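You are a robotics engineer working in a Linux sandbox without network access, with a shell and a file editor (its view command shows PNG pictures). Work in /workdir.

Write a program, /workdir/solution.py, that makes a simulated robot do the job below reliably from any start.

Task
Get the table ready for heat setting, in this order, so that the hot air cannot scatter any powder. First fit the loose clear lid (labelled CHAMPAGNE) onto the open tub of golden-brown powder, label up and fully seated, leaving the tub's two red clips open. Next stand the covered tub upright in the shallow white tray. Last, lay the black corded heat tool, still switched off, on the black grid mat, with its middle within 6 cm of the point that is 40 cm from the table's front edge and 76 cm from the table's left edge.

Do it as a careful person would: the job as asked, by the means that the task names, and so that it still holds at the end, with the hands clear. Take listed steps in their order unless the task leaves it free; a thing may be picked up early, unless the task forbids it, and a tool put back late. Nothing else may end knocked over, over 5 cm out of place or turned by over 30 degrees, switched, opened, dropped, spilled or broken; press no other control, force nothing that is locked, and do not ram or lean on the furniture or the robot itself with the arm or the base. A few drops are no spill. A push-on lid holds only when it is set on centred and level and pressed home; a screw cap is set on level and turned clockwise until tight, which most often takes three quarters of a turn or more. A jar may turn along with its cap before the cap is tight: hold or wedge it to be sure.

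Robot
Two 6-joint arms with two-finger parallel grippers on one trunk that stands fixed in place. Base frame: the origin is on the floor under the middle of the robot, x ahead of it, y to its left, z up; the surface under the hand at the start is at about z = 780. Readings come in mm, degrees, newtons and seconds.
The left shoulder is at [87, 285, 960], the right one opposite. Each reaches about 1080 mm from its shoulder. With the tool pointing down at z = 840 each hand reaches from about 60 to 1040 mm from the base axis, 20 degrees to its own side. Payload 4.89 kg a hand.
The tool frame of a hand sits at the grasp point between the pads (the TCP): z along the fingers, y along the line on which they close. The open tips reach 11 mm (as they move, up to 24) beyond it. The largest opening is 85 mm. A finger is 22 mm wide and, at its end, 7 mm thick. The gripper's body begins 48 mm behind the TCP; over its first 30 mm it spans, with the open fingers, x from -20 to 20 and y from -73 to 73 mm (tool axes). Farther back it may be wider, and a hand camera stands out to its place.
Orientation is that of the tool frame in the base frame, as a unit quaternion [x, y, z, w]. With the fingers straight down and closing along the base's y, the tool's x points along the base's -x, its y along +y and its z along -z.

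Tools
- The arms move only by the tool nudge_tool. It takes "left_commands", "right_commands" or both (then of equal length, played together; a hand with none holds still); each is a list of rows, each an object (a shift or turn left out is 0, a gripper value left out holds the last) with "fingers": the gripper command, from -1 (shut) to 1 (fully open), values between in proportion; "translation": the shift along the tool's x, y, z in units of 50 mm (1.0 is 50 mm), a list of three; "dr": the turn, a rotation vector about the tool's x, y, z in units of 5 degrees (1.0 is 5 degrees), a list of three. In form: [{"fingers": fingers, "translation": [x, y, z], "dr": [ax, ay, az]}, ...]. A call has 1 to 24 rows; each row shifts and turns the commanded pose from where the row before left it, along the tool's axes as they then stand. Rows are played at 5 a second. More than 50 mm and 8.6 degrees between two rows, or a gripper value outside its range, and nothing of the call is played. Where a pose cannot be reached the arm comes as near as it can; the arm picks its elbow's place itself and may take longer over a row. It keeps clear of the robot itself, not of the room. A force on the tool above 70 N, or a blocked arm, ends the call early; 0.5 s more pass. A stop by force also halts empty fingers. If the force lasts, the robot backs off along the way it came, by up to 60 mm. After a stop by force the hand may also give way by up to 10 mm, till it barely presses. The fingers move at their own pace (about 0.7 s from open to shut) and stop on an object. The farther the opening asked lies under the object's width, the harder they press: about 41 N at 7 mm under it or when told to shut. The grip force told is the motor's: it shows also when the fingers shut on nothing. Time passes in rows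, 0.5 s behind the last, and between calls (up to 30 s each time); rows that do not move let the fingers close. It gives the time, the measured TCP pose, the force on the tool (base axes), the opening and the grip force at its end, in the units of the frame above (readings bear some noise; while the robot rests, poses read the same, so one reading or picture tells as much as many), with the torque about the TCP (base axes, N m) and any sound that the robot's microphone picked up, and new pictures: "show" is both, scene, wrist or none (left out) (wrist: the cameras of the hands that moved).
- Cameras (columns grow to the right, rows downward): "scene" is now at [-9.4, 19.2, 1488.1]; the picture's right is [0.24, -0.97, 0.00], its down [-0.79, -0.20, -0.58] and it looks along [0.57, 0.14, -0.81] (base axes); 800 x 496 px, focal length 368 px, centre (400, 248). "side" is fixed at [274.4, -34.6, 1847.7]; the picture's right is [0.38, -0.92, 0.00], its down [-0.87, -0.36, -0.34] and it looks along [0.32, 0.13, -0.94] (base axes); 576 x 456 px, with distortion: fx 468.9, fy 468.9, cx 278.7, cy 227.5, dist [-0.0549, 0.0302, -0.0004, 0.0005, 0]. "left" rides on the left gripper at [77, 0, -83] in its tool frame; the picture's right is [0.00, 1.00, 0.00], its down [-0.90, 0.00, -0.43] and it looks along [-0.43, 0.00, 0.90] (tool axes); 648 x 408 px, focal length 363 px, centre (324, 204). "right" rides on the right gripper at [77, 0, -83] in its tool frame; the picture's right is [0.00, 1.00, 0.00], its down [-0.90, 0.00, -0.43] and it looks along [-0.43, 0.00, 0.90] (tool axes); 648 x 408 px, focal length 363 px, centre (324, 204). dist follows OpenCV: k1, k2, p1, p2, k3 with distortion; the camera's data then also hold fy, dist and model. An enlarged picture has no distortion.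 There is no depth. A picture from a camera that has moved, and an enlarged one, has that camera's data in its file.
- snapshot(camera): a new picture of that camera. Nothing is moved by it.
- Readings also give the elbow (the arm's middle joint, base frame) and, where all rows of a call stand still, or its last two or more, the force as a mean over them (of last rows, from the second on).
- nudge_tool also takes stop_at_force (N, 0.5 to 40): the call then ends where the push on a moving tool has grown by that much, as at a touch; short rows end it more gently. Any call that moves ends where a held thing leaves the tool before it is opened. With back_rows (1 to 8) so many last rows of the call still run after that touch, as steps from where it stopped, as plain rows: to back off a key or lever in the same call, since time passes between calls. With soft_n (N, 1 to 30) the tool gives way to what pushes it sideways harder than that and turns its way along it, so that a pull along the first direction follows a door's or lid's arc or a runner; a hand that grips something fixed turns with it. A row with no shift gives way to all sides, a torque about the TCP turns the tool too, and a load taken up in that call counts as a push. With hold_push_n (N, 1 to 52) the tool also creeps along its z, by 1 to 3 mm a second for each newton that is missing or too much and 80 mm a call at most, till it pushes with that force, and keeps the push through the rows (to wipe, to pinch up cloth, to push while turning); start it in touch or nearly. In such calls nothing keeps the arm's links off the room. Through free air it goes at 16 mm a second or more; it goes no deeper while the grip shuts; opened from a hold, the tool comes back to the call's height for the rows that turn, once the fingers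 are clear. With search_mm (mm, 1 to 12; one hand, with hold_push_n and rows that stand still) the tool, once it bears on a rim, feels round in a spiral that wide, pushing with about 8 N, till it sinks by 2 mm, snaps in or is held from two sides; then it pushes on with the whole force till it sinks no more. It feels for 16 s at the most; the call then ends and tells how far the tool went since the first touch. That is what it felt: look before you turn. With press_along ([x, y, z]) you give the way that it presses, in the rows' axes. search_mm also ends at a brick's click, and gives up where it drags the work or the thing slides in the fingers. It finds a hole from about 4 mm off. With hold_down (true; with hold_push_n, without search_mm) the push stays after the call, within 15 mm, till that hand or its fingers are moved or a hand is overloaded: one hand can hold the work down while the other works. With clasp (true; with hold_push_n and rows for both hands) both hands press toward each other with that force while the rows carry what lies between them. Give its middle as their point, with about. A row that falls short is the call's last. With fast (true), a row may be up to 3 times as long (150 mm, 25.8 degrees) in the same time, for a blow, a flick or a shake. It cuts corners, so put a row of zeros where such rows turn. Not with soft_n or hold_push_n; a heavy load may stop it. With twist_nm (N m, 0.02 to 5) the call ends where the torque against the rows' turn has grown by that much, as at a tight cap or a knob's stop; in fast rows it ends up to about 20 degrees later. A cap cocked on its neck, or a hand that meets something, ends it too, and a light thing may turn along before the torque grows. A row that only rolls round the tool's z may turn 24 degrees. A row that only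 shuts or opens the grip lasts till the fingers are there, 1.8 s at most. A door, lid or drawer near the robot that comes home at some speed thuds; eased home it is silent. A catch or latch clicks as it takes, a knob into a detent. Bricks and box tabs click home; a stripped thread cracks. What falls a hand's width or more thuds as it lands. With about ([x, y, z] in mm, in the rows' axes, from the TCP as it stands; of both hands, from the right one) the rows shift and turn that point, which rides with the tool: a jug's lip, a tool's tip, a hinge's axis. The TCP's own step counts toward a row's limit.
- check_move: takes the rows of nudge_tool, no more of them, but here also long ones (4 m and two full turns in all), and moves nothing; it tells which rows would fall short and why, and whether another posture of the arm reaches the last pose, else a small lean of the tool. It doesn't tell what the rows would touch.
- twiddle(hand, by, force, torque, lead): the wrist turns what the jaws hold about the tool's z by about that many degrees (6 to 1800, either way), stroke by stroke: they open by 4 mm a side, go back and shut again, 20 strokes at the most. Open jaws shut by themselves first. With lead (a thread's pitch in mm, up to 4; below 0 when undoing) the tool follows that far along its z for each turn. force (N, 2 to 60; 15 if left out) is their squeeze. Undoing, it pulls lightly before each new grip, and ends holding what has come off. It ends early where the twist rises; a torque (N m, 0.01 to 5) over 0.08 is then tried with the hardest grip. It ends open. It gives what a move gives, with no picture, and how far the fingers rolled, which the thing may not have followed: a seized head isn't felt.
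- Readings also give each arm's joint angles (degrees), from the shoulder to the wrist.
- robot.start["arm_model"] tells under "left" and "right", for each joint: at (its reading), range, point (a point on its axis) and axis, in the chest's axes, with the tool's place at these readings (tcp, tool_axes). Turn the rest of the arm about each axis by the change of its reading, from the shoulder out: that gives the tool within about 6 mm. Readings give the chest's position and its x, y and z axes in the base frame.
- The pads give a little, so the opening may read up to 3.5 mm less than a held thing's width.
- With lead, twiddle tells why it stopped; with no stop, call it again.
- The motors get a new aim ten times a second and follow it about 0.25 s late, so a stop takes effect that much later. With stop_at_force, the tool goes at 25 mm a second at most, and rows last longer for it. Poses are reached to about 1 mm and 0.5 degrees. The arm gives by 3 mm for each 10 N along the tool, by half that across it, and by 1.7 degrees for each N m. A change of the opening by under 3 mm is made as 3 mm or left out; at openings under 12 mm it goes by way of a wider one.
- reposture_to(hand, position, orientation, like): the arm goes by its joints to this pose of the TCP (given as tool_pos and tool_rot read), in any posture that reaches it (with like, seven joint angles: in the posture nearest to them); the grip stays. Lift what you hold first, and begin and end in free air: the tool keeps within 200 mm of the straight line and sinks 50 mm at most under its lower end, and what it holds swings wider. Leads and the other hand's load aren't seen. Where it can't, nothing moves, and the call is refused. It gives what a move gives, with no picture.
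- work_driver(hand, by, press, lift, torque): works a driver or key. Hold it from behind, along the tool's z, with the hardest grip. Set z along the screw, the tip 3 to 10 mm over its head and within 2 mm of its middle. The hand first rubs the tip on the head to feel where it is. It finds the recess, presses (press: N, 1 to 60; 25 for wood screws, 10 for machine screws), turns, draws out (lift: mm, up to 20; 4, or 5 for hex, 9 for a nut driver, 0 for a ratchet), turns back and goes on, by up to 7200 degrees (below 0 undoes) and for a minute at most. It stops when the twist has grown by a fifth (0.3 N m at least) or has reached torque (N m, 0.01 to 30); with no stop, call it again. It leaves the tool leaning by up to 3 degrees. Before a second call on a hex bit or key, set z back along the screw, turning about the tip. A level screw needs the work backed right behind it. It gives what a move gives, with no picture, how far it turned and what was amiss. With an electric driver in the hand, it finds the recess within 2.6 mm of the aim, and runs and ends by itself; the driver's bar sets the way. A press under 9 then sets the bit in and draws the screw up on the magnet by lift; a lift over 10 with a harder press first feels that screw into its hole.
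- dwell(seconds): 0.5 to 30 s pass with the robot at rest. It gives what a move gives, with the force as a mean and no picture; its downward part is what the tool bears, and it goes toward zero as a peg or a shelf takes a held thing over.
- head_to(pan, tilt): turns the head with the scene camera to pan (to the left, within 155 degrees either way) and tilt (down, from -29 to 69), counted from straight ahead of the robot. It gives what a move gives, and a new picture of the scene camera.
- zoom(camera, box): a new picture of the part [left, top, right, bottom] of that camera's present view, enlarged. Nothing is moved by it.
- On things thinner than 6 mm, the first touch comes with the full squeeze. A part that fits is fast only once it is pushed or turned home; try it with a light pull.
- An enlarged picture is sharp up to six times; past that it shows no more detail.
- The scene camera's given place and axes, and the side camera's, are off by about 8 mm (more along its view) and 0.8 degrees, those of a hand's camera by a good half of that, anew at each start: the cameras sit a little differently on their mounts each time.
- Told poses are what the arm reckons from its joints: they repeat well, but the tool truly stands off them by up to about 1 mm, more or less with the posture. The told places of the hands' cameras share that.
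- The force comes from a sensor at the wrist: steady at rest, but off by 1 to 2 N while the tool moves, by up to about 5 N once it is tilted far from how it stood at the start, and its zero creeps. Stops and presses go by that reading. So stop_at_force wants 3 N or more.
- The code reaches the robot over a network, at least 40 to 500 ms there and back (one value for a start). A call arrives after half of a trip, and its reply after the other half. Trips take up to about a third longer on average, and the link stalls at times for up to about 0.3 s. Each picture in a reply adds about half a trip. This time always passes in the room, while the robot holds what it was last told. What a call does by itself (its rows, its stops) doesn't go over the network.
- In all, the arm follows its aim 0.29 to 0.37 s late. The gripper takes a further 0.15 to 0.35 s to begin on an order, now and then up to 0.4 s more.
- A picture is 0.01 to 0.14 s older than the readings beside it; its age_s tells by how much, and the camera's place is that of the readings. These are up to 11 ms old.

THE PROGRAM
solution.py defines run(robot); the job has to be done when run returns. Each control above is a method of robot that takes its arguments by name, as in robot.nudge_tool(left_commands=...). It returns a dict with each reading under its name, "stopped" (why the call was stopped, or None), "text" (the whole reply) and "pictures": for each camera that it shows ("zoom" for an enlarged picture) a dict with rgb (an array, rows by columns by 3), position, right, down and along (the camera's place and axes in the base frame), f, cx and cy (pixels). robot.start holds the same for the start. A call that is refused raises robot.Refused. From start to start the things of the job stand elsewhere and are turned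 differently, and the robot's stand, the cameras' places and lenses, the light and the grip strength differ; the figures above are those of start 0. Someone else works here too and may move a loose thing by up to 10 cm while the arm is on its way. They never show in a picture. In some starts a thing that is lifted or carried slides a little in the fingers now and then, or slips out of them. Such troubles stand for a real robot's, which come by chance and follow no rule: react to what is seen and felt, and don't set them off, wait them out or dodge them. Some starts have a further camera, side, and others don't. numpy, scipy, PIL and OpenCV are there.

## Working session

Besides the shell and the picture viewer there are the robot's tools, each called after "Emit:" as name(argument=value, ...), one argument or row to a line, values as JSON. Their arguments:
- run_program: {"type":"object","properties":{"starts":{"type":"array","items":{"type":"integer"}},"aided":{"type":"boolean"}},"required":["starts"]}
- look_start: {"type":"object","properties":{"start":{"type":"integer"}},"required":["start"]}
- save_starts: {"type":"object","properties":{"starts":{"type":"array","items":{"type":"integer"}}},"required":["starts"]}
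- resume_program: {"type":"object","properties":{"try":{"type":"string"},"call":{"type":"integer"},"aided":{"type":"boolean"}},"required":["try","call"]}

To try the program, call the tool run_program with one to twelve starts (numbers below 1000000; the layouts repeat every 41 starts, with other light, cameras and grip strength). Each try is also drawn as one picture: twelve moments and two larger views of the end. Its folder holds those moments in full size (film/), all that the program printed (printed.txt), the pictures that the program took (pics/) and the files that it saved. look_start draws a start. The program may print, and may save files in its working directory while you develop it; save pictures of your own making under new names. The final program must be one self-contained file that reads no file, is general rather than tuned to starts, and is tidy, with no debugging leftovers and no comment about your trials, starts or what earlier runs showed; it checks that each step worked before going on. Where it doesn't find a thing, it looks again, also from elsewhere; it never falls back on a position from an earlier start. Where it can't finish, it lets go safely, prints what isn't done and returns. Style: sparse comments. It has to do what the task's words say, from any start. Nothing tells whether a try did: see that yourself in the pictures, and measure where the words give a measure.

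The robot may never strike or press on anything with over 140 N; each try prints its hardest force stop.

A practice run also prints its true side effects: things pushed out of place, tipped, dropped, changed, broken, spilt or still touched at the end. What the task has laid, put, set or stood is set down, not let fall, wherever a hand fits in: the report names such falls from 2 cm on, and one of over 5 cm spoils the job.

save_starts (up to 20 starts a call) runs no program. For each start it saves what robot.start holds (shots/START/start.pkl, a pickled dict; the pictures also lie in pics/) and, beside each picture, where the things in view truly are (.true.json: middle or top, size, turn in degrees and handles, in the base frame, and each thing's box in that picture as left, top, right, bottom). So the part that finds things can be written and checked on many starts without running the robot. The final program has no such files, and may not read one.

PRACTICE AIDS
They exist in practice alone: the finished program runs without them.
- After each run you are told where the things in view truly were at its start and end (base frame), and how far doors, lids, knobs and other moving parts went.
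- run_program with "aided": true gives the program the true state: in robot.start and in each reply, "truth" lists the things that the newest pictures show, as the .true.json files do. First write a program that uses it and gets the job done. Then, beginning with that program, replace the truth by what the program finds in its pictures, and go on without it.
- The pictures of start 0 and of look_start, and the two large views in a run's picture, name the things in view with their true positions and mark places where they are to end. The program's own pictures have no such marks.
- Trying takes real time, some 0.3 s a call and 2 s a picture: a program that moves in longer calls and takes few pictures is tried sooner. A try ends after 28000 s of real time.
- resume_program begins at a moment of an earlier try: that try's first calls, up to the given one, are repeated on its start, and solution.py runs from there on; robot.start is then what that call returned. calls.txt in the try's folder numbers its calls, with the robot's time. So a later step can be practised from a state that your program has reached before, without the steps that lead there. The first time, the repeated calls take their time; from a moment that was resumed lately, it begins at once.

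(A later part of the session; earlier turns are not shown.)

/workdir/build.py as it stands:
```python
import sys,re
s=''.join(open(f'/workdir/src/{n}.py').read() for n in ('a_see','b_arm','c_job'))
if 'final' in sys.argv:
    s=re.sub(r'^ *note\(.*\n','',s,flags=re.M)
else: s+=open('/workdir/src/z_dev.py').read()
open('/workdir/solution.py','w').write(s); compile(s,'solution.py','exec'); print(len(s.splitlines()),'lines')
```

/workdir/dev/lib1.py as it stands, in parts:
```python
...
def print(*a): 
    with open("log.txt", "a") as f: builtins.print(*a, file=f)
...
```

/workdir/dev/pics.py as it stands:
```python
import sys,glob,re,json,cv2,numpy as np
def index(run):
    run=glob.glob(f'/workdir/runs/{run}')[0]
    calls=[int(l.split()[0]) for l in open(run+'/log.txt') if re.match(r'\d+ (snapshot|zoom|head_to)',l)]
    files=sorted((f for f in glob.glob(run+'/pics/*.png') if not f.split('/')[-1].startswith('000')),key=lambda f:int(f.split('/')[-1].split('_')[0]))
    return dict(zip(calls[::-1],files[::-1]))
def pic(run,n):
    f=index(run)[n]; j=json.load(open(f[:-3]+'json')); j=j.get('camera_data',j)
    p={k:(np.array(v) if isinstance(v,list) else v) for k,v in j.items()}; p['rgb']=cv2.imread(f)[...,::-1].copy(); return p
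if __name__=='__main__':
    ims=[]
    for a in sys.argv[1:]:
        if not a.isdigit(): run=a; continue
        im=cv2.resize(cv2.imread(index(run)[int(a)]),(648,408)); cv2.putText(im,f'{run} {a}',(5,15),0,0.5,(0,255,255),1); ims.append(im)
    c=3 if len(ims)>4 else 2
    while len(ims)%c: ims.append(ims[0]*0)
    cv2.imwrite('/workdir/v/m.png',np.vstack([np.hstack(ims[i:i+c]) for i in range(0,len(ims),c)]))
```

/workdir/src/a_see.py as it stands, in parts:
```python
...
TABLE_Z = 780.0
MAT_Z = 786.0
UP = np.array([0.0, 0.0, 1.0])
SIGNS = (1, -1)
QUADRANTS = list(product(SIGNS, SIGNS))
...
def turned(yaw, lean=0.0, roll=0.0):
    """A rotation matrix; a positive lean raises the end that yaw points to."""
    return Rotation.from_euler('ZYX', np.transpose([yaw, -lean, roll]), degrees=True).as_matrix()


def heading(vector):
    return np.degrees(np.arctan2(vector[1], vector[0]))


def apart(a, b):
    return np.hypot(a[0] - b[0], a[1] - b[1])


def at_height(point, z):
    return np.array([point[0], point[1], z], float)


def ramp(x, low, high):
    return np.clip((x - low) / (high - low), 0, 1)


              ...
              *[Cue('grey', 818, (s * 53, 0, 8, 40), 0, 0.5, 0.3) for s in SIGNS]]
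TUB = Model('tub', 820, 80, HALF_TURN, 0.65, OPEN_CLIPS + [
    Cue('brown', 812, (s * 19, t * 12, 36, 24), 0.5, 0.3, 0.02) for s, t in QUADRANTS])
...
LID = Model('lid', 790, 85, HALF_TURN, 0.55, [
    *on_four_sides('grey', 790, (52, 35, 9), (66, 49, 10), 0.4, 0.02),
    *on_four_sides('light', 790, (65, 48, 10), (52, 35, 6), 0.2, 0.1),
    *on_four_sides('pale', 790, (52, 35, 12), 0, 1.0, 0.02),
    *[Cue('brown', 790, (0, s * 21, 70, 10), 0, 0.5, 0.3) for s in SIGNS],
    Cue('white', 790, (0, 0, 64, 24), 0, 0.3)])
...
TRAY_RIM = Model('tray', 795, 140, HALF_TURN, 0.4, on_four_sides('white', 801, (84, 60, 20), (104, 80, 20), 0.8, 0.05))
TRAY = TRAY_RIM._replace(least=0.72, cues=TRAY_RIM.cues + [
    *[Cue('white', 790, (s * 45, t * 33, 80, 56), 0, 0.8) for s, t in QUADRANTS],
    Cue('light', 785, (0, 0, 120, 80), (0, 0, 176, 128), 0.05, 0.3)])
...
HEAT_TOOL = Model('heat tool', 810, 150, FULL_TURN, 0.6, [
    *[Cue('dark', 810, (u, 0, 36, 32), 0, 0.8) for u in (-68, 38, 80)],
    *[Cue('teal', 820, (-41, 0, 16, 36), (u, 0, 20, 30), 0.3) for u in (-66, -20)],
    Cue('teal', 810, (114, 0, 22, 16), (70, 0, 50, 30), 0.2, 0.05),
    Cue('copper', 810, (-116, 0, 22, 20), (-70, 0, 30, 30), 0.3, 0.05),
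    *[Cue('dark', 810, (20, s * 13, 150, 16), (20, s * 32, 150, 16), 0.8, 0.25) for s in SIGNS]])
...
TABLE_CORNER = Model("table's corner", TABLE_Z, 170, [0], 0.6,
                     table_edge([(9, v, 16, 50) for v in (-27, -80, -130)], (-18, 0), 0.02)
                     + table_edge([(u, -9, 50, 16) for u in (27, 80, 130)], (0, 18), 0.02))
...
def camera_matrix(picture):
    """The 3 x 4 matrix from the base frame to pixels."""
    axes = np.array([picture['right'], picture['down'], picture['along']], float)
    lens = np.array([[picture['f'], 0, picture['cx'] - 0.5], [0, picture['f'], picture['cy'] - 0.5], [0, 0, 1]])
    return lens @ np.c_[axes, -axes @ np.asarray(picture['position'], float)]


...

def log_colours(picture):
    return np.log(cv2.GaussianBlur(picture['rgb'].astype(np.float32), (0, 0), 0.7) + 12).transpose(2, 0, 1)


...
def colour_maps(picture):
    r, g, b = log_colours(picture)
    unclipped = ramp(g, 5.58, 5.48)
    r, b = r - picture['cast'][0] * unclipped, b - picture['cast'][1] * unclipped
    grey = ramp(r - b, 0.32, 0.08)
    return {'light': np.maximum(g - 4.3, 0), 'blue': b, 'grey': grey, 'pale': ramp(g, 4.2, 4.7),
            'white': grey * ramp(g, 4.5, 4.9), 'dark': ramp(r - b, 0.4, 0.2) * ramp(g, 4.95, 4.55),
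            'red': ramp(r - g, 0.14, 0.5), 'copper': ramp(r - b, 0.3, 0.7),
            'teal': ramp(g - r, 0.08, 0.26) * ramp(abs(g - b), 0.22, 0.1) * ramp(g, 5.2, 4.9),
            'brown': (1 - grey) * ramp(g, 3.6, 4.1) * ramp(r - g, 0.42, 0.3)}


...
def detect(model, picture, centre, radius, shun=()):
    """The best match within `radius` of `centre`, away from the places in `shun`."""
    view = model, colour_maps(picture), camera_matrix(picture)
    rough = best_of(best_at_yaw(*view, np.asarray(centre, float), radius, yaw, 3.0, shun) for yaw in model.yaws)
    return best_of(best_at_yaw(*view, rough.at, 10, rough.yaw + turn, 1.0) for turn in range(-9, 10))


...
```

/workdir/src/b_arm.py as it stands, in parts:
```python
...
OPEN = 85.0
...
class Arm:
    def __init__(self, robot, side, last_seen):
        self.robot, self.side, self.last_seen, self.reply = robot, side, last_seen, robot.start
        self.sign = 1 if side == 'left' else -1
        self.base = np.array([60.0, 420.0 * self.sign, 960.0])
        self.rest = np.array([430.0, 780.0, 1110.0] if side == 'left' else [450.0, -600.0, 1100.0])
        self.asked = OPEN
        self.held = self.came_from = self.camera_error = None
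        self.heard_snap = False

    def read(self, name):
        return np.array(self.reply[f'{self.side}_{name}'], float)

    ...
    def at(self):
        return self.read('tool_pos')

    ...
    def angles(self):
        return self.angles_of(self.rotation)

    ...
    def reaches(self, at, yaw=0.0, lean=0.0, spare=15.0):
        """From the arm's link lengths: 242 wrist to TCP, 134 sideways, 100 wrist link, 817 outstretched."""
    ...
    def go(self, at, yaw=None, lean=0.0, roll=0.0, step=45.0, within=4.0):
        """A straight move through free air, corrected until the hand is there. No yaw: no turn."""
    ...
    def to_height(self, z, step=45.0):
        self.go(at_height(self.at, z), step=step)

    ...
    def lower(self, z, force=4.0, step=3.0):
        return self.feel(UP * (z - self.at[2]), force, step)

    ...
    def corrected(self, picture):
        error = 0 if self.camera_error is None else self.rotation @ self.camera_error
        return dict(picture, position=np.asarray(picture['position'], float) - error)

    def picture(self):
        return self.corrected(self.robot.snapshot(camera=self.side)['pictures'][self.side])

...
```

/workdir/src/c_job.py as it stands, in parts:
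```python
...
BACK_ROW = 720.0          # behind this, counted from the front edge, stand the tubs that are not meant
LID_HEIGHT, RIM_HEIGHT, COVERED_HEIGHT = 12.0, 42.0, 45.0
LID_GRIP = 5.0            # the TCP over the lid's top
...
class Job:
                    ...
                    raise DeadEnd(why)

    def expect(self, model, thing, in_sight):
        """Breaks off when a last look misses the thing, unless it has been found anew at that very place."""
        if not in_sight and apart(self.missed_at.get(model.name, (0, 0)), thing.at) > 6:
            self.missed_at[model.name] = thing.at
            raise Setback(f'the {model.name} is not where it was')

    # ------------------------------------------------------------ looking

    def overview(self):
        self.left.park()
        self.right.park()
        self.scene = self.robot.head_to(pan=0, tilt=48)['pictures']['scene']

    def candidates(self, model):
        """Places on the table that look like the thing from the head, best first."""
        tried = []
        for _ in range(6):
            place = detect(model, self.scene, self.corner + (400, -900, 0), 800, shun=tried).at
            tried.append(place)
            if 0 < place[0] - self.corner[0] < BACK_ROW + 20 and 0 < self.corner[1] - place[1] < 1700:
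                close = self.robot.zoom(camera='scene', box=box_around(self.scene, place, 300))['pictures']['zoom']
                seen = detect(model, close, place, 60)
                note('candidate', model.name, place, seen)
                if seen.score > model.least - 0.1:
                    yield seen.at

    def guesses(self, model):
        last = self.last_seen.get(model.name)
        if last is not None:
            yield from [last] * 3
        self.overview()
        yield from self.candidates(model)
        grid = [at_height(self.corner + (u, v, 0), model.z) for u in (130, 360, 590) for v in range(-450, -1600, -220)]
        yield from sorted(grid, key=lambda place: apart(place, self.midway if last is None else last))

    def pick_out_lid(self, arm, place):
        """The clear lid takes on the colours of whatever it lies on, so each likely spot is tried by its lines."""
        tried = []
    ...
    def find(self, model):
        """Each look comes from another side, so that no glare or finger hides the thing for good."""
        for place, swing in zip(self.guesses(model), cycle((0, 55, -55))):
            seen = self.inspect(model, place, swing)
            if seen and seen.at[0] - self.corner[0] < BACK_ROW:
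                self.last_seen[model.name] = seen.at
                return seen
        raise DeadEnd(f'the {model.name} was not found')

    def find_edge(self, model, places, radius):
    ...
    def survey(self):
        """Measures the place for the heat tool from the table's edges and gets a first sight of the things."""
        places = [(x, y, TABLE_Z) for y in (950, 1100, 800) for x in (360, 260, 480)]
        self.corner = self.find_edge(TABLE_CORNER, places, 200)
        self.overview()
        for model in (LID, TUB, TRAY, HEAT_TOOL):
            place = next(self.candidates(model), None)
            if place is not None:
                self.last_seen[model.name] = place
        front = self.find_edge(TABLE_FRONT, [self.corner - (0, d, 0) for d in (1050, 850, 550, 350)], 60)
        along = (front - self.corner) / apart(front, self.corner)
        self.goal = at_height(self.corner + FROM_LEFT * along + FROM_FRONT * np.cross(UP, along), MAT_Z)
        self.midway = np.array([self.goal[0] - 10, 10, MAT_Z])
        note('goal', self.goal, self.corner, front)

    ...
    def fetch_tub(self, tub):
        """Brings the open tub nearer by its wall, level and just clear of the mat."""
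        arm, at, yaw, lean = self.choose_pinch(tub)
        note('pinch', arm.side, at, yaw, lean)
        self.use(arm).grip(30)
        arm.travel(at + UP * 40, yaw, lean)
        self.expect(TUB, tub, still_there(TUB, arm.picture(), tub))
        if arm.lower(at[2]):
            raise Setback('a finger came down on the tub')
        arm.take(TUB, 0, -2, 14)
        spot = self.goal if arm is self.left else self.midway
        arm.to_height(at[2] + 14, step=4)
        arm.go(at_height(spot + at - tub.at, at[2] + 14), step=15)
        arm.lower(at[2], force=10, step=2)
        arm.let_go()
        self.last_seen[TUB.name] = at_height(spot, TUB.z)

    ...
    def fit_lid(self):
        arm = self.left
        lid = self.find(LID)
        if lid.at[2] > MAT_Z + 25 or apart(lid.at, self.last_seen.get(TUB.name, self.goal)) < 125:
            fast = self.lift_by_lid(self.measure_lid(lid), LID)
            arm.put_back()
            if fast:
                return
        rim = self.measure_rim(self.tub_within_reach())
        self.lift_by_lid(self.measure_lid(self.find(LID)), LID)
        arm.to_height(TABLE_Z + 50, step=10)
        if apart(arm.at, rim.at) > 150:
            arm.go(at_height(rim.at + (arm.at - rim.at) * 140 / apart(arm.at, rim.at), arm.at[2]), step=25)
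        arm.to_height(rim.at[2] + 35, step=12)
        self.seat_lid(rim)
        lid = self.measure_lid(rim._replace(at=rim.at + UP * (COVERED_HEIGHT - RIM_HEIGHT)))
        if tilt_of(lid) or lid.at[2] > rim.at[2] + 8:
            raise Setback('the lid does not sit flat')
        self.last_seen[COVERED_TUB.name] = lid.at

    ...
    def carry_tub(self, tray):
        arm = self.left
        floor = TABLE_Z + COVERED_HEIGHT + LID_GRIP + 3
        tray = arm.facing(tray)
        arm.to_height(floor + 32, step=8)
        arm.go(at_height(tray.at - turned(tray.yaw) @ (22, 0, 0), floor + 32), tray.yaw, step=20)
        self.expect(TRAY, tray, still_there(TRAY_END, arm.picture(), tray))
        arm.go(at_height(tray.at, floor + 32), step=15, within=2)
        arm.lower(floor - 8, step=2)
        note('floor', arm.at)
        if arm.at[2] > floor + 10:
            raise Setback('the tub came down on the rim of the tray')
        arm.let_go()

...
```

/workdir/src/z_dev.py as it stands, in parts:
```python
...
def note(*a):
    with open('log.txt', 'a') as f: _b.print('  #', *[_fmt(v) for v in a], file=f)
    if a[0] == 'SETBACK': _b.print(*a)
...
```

View /workdir/v/m.png

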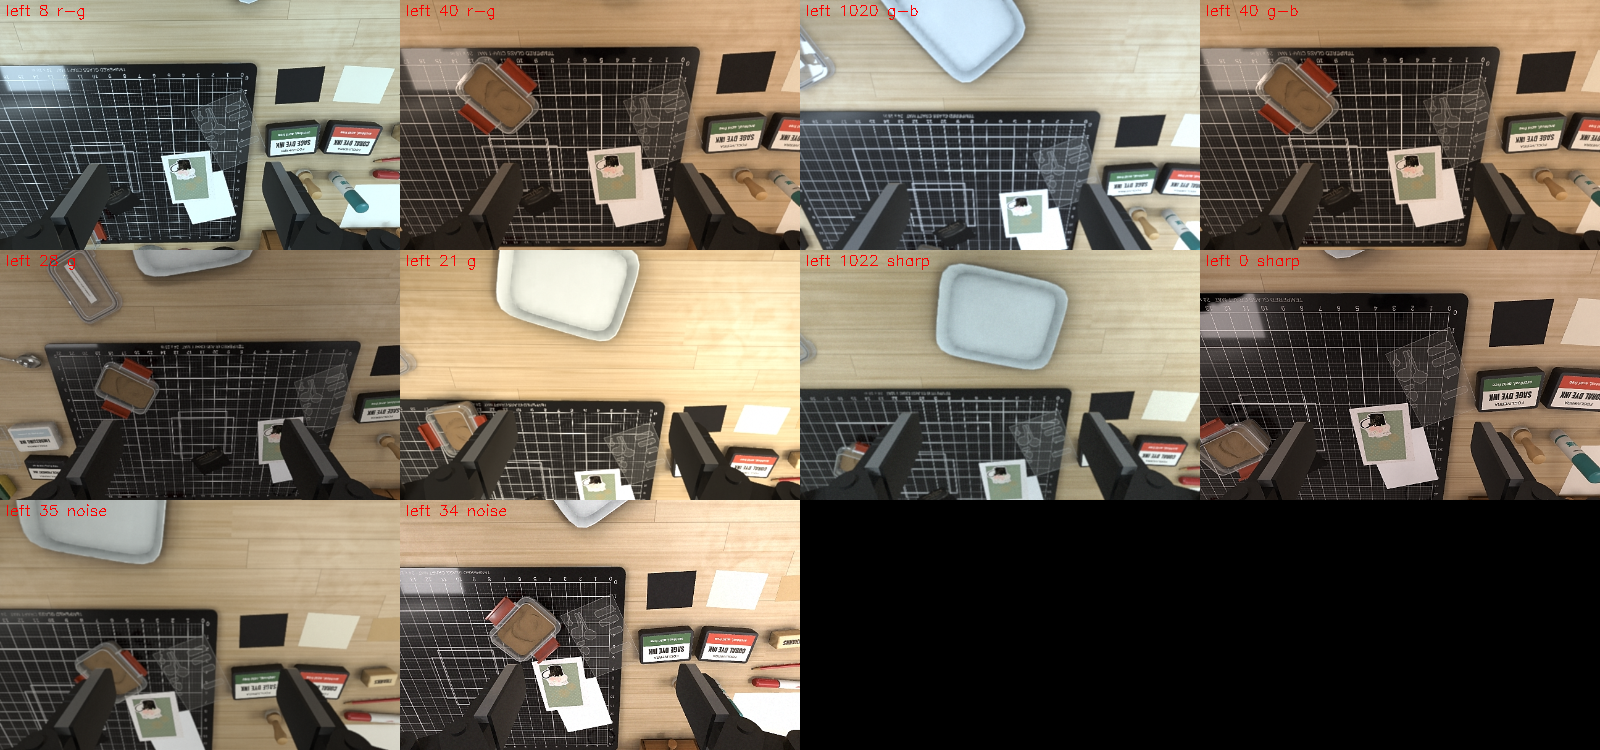

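```bash
cd /workdir && python3 - <<'E'
p='src/a_see.py'; s=open(p).read()
old=s[s.index("def log_colours(picture):"):s.index("    return {'light':")]
new='''def wood_gains(picture):
    """The gains that give the wood along the table's front its usual colour, whatever the camera and the light."""
    strip = [(x, y, TABLE_Z, 1) for x in range(400, 570, 10) for y in range(-530, 940, 10)]
    u, v, depth = camera_matrix(picture) @ np.transpose(strip)
    rows, columns = (v / depth).astype(int), (u / depth).astype(int)
    height, width = picture['rgb'].shape[:2]
    shown = (depth > 0) & (0 < rows) & (rows < height) & (0 < columns) & (columns < width)
    colours = picture['rgb'][rows[shown], columns[shown]]
    if len(colours) < 30:
        return np.ones(3)
    return WOOD / np.median(colours[colours[:, 1] > 0.7 * np.percentile(colours[:, 1], 75)], axis=0)


def colour_maps(picture):
    rgb, gains = cv2.GaussianBlur(picture['rgb'].astype(np.float32), (0, 0), 0.7), picture['gains'].astype(np.float32)
    clipped = ramp(rgb.min(2, keepdims=True), 232, 252)
    r, g, b = np.log(rgb * (gains + (gains.max() - gains) * clipped) + 12).transpose(2, 0, 1)
    grey = ramp(np.maximum(r - b, 1.6 * (g - b)), 0.32, 0.08)
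'''
s=s.replace(old,new)
s=s.replace("MAT_Z = 786.0\n","MAT_Z = 786.0\nWOOD = np.array([186.0, 160.0, 127.0])\n")
open(p,'w').write(s)

p='src/b_arm.py'; s=open(p).read()
s=s.replace("        self.asked = OPEN\n","        self.asked, self.gains = OPEN, np.ones(3)\n",1)
s=s.replace("return dict(picture, position=np.asarray(picture['position'], float) - error)","return dict(picture, position=np.asarray(picture['position'], float) - error, gains=self.gains)")
open(p,'w').write(s)

p='src/c_job.py'; s=open(p).read()
s=s.replace("LID_HEIGHT, RIM_HEIGHT,","POWDERED_CARD = (170.0, -37.0, 0.0)   # on the mat, from the heat tool's place; a touch would smear it\nLID_HEIGHT, RIM_HEIGHT,",1)
s=s.replace("tries=8","tries=12")
s=s.replace("""        self.scene = self.robot.head_to(pan=0, tilt=48)['pictures']['scene']
""","""        picture = self.robot.head_to(pan=0, tilt=48)['pictures']['scene']
        self.scene = dict(picture, gains=wood_gains(picture))
""")
s=s.replace("seen = detect(model, close, place, 60)","seen = detect(model, dict(close, gains=self.scene['gains']), place, 60)")
s=s.replace("""        places = [(x, y, TABLE_Z) for y in (950, 1100, 800) for x in (360, 260, 480)]
        self.corner = self.find_edge(TABLE_CORNER, places, 200)
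        self.overview()
""","""        self.overview()
        for arm in (self.left, self.right):
            arm.gains = wood_gains(arm.picture())
        note('gains', self.left.gains * 100, self.right.gains * 100, self.scene['gains'] * 100)
        places = [(x, y, TABLE_Z) for y in (950, 1100, 800) for x in (360, 260, 480)]
        self.corner = self.find_edge(TABLE_CORNER, places, 200)
""")
s=s.replace("""    # ------------------------------------------------------------ looking
""","""    def carry_low(self, arm, start, end, step):
        \"\"\"Carries a thing from start to end at its present height, and not over the powdered card.\"\"\"
        frame, offset = turned(heading(end - start)), at_height(arm.at - start, 0)
        ahead, beside, _ = (self.goal + POWDERED_CARD - start) @ frame
        detour = at_height(start + frame @ (ahead, beside - np.copysign(125, beside), 0) + offset, arm.at[2])
        if 0 < ahead < apart(start, end) and abs(beside) < 115 and arm.reaches(detour, *arm.angles[:2]):
            note('detour', detour)
            arm.go(detour, step=step)
        arm.go(at_height(end + offset, arm.at[2]), step=step)

    # ------------------------------------------------------------ looking
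""")
s=s.replace("""        arm.to_height(at[2] + 14, step=4)
        arm.go(at_height(spot + at - tub.at, at[2] + 14), step=15)
        arm.lower(at[2], force=10, step=2)
""","""        arm.to_height(at[2] + 24, step=5)
        self.carry_low(arm, tub.at, spot, step=15)
        arm.lower(at[2], force=12, step=2)
""")
s=s.replace("""            arm.go(at_height(rim.at + (arm.at - rim.at) * 140 / apart(arm.at, rim.at), arm.at[2]), step=25)
""","""            self.carry_low(arm, arm.at, rim.at + (arm.at - rim.at) * 140 / apart(arm.at, rim.at), step=25)
""")
s=s.replace("""        arm.go(at_height(tray.at - turned(tray.yaw) @ (22, 0, 0), floor + 32), tray.yaw, step=20)
""","""        self.carry_low(arm, arm.at, tray.at - turned(tray.yaw) @ (22, 0, 0), step=20)
        arm.go(arm.at, tray.yaw, step=20)
""")
open(p,'w').write(s)
E
python3 build.py
cat > dev/t12.py <<'E'
# replay logged detections with the present models
import sys,re,glob; sys.path[:0]=['dev','src']
from pics import pic as rpic, index
import a_see
from a_see import *
from multiprocessing import Pool
cv2.setNumThreads(1)
M={'tray':TRAY,'tub':TUB,'heat tool':HEAT_TOOL,'lid':LID}
def job(run):
    ix=index(run); G={}; out=[]
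    for cam in ('left','right','scene'):
        n=[n for n in sorted(ix) if ix[n].endswith(cam+'.png')]
        G[cam]=wood_gains(rpic(run,n[0])) if n else np.ones(3)
    n=0; done=set()
    for l in open(f'runs/{run}/log.txt'):
        m=re.match(r'(\d+) ',l)
        if m: n=int(m[1])
        m=re.match(r'  # (inspect|candidate) ([a-z ]+) \[(.*?)\] \(\[(.*?)\] (\S+) (\S+)',l)
        t=re.match(r'  # tray around \(\[(.*?)\] (\S+) (\S+)',l)
        if m and m[2] in M and m[2] in sys.argv[1].split(','):
            place=np.array(m[3].split(),float); key=(m[1],m[2],*np.round(np.array(m[4].split(),float)/60),round(float(m[6])*8))
            if key in done or float(m[6])<0.45: continue
            done.add(key); cam='scene' if m[1]=='candidate' else ix[n].split('_')[-1][:-4]
            k=detect(M[m[2]],dict(rpic(run,n),gains=G[cam]),place,60 if cam=='scene' else 170)
            out.append(f'{m[2][:4]}:{cam[0]}({k.at[0]:.0f},{k.at[1]:.0f}) {m[6]}>{k.score:.2f}')
        if t and 'tray' in sys.argv[1] and 'around' not in done:
            done.add('around'); n2=max(k for k in ix if k<=n and ix[k].endswith(('left.png','right.png')))
            k=detect(TRAY_RIM,dict(rpic(run,n2),gains=G['left']),np.array(t[1].split(),float),110); out.append(f'around {t[3]}>{k.score:.2f}')
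    return run+' '+' '.join(out)
with Pool(6) as P: print('\n'.join(P.map(job,[r.split('/')[-1] for a in sys.argv[2:] for r in sorted(glob.glob('runs/'+a))])))
E
time python3 dev/t12.py "tray,tub,heat tool,lid" '013*' 012_start0 012_start24
```

```text
895 lines
013_start1 lid:s(565,3) 0.83>0.82 tub:s(1055,148) 0.90>0.86 tray:s(479,414) 0.81>0.85 heat:s(796,-355) 0.78>0.85 tub:l(1056,144) 0.93>0.91 tub:l(785,238) 0.97>0.96 tray:l(482,413) 0.84>0.84 around 0.74>0.71 heat:r(789,-352) 0.85>0.85 heat:l(774,15) 0.68>0.68 heat:l(785,238) 0.72>0.72
013_start12 lid:s(477,36) 0.75>0.82 tub:s(634,128) 0.94>0.96 tray:s(424,432) 0.82>0.83 heat:s(465,-187) 0.88>0.88 tub:l(620,135) 0.95>0.96 tray:l(416,438) 0.85>0.84 around 0.73>0.68 heat:r(457,-169) 0.88>0.88 heat:l(701,284) 0.69>0.68
013_start22 lid:s(581,-64) 0.77>0.81 tub:s(944,-139) 0.94>0.95 tray:s(565,157) 0.78>0.84 heat:s(784,-380) 0.80>0.85 tub:l(924,-117) 0.96>0.96 tub:l(775,11) 0.97>0.96 tray:l(546,167) 0.81>0.84 around 0.58>0.66 heat:r(774,-348) 0.87>0.87 heat:l(781,-6) 0.70>0.69 heat:l(789,195) 0.69>0.69
013_start24 lid:s(479,-52) 0.83>0.82 tub:s(709,294) 0.95>0.94 tray:s(378,357) 0.82>0.82 heat:s(770,-573) 0.87>0.87 tub:l(702,289) 0.96>0.96 tray:l(374,356) 0.85>0.84 around 0.69>0.65 heat:r(745,-568) 0.88>0.88 heat:l(692,4) 0.70>0.69 heat:l(706,195) 0.69>0.69
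013_start29 lid:s(568,4) 0.69>0.62 tub:s(1050,268) 0.88>0.82 tray:s(927,396) 0.69>0.58 heat:s(538,-343) 0.72>0.83 tub:l(1053,264) 0.94>0.95 tub:l(787,243) 0.97>0.97 tray:l(943,397) 0.71>0.61 tray:s(536,464) 0.56>0.72 tray:s(1012,764) 0.46>0.53 tray:s(1082,-177) 0.54>0.25 tray:l(906,394) 0.62>0.55 tray:l(939,417) 0.67>0.58 tray:l(913,387) 0.53>0.46 tray:l(578,497) 0.45>0.31 tray:l(830,265) 0.49>0.33 tray:l(538,460) 0.69>0.80 around 0.38>0.64 tray:l(538,460) 0.46>0.58 tray:l(533,460) 0.53>0.57 tray:l(769,656) 0.46>0.23 tray:l(629,452) 0.52>0.49 tray:l(485,-269) 0.45>0.08 tray:l(830,-138) 0.48>0.26 tray:l(928,-190) 0.59>0.37 tray:l(465,-420) 0.50>0.15 tray:l(891,-244) 0.51>0.24
013_start7 lid:s(472,-42) 0.85>0.83 tub:s(940,192) 0.94>0.93 tray:s(382,210) 0.85>0.85 heat:s(776,-515) 0.79>0.82 tub:l(934,189) 0.97>0.96 tub:l(683,192) 0.97>0.96 tray:l(376,208) 0.82>0.85 around 0.69>0.69 heat:r(780,-520) 0.87>0.87 heat:l(675,5) 0.70>0.69 heat:l(687,192) 0.72>0.70
012_start0 lid:s(501,10) 0.85>0.84 tub:s(844,138) 0.95>0.96 tray:s(468,390) 0.85>0.85 heat:s(506,-259) 0.86>0.88 tub:l(871,123) 0.96>0.96 tub:l(878,117) 0.93>0.66 tray:l(491,378) 0.85>0.85 tub:l(383,340) 0.93>0.63 around 0.67>0.63 heat:r(524,-272) 0.89>0.89 heat:l(752,232) 0.69>0.69
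012_start24 lid:s(479,-52) 0.83>0.81 tub:s(710,294) 0.95>0.94 tray:s(378,357) 0.82>0.82 heat:s(770,-573) 0.87>0.87 tub:l(703,290) 0.96>0.96 tub:l(709,296) 0.86>0.57 tray:r(374,357) 0.83>0.84 tub:r(296,295) 0.84>0.57 around 0.05>0.05 tray:r(372,357) 0.67>0.67 tray:s(905,816) 0.68>0.62 tray:l(910,808) 0.71>0.63 tray:s(841,348) 0.66>0.56 tray:l(845,349) 0.70>0.60 tray:s(378,358) 0.63>0.66 tray:l(824,337) 0.56>0.45
real	0m10.916s
user	0m20.292s
sys	0m0.910s
```

```bash
cd /workdir && sed -i "s/TUB = Model('tub', 820, 80, HALF_TURN, 0.65/TUB = Model('tub', 820, 80, HALF_TURN, 0.75/" src/a_see.py && sed -i "s/if seen and seen.at\[0\] - self.corner\[0\] < BACK_ROW:/if seen and 0 < seen.at[0] - self.corner[0] < BACK_ROW:/" src/c_job.py && python3 build.py
```

```text
895 lines
```

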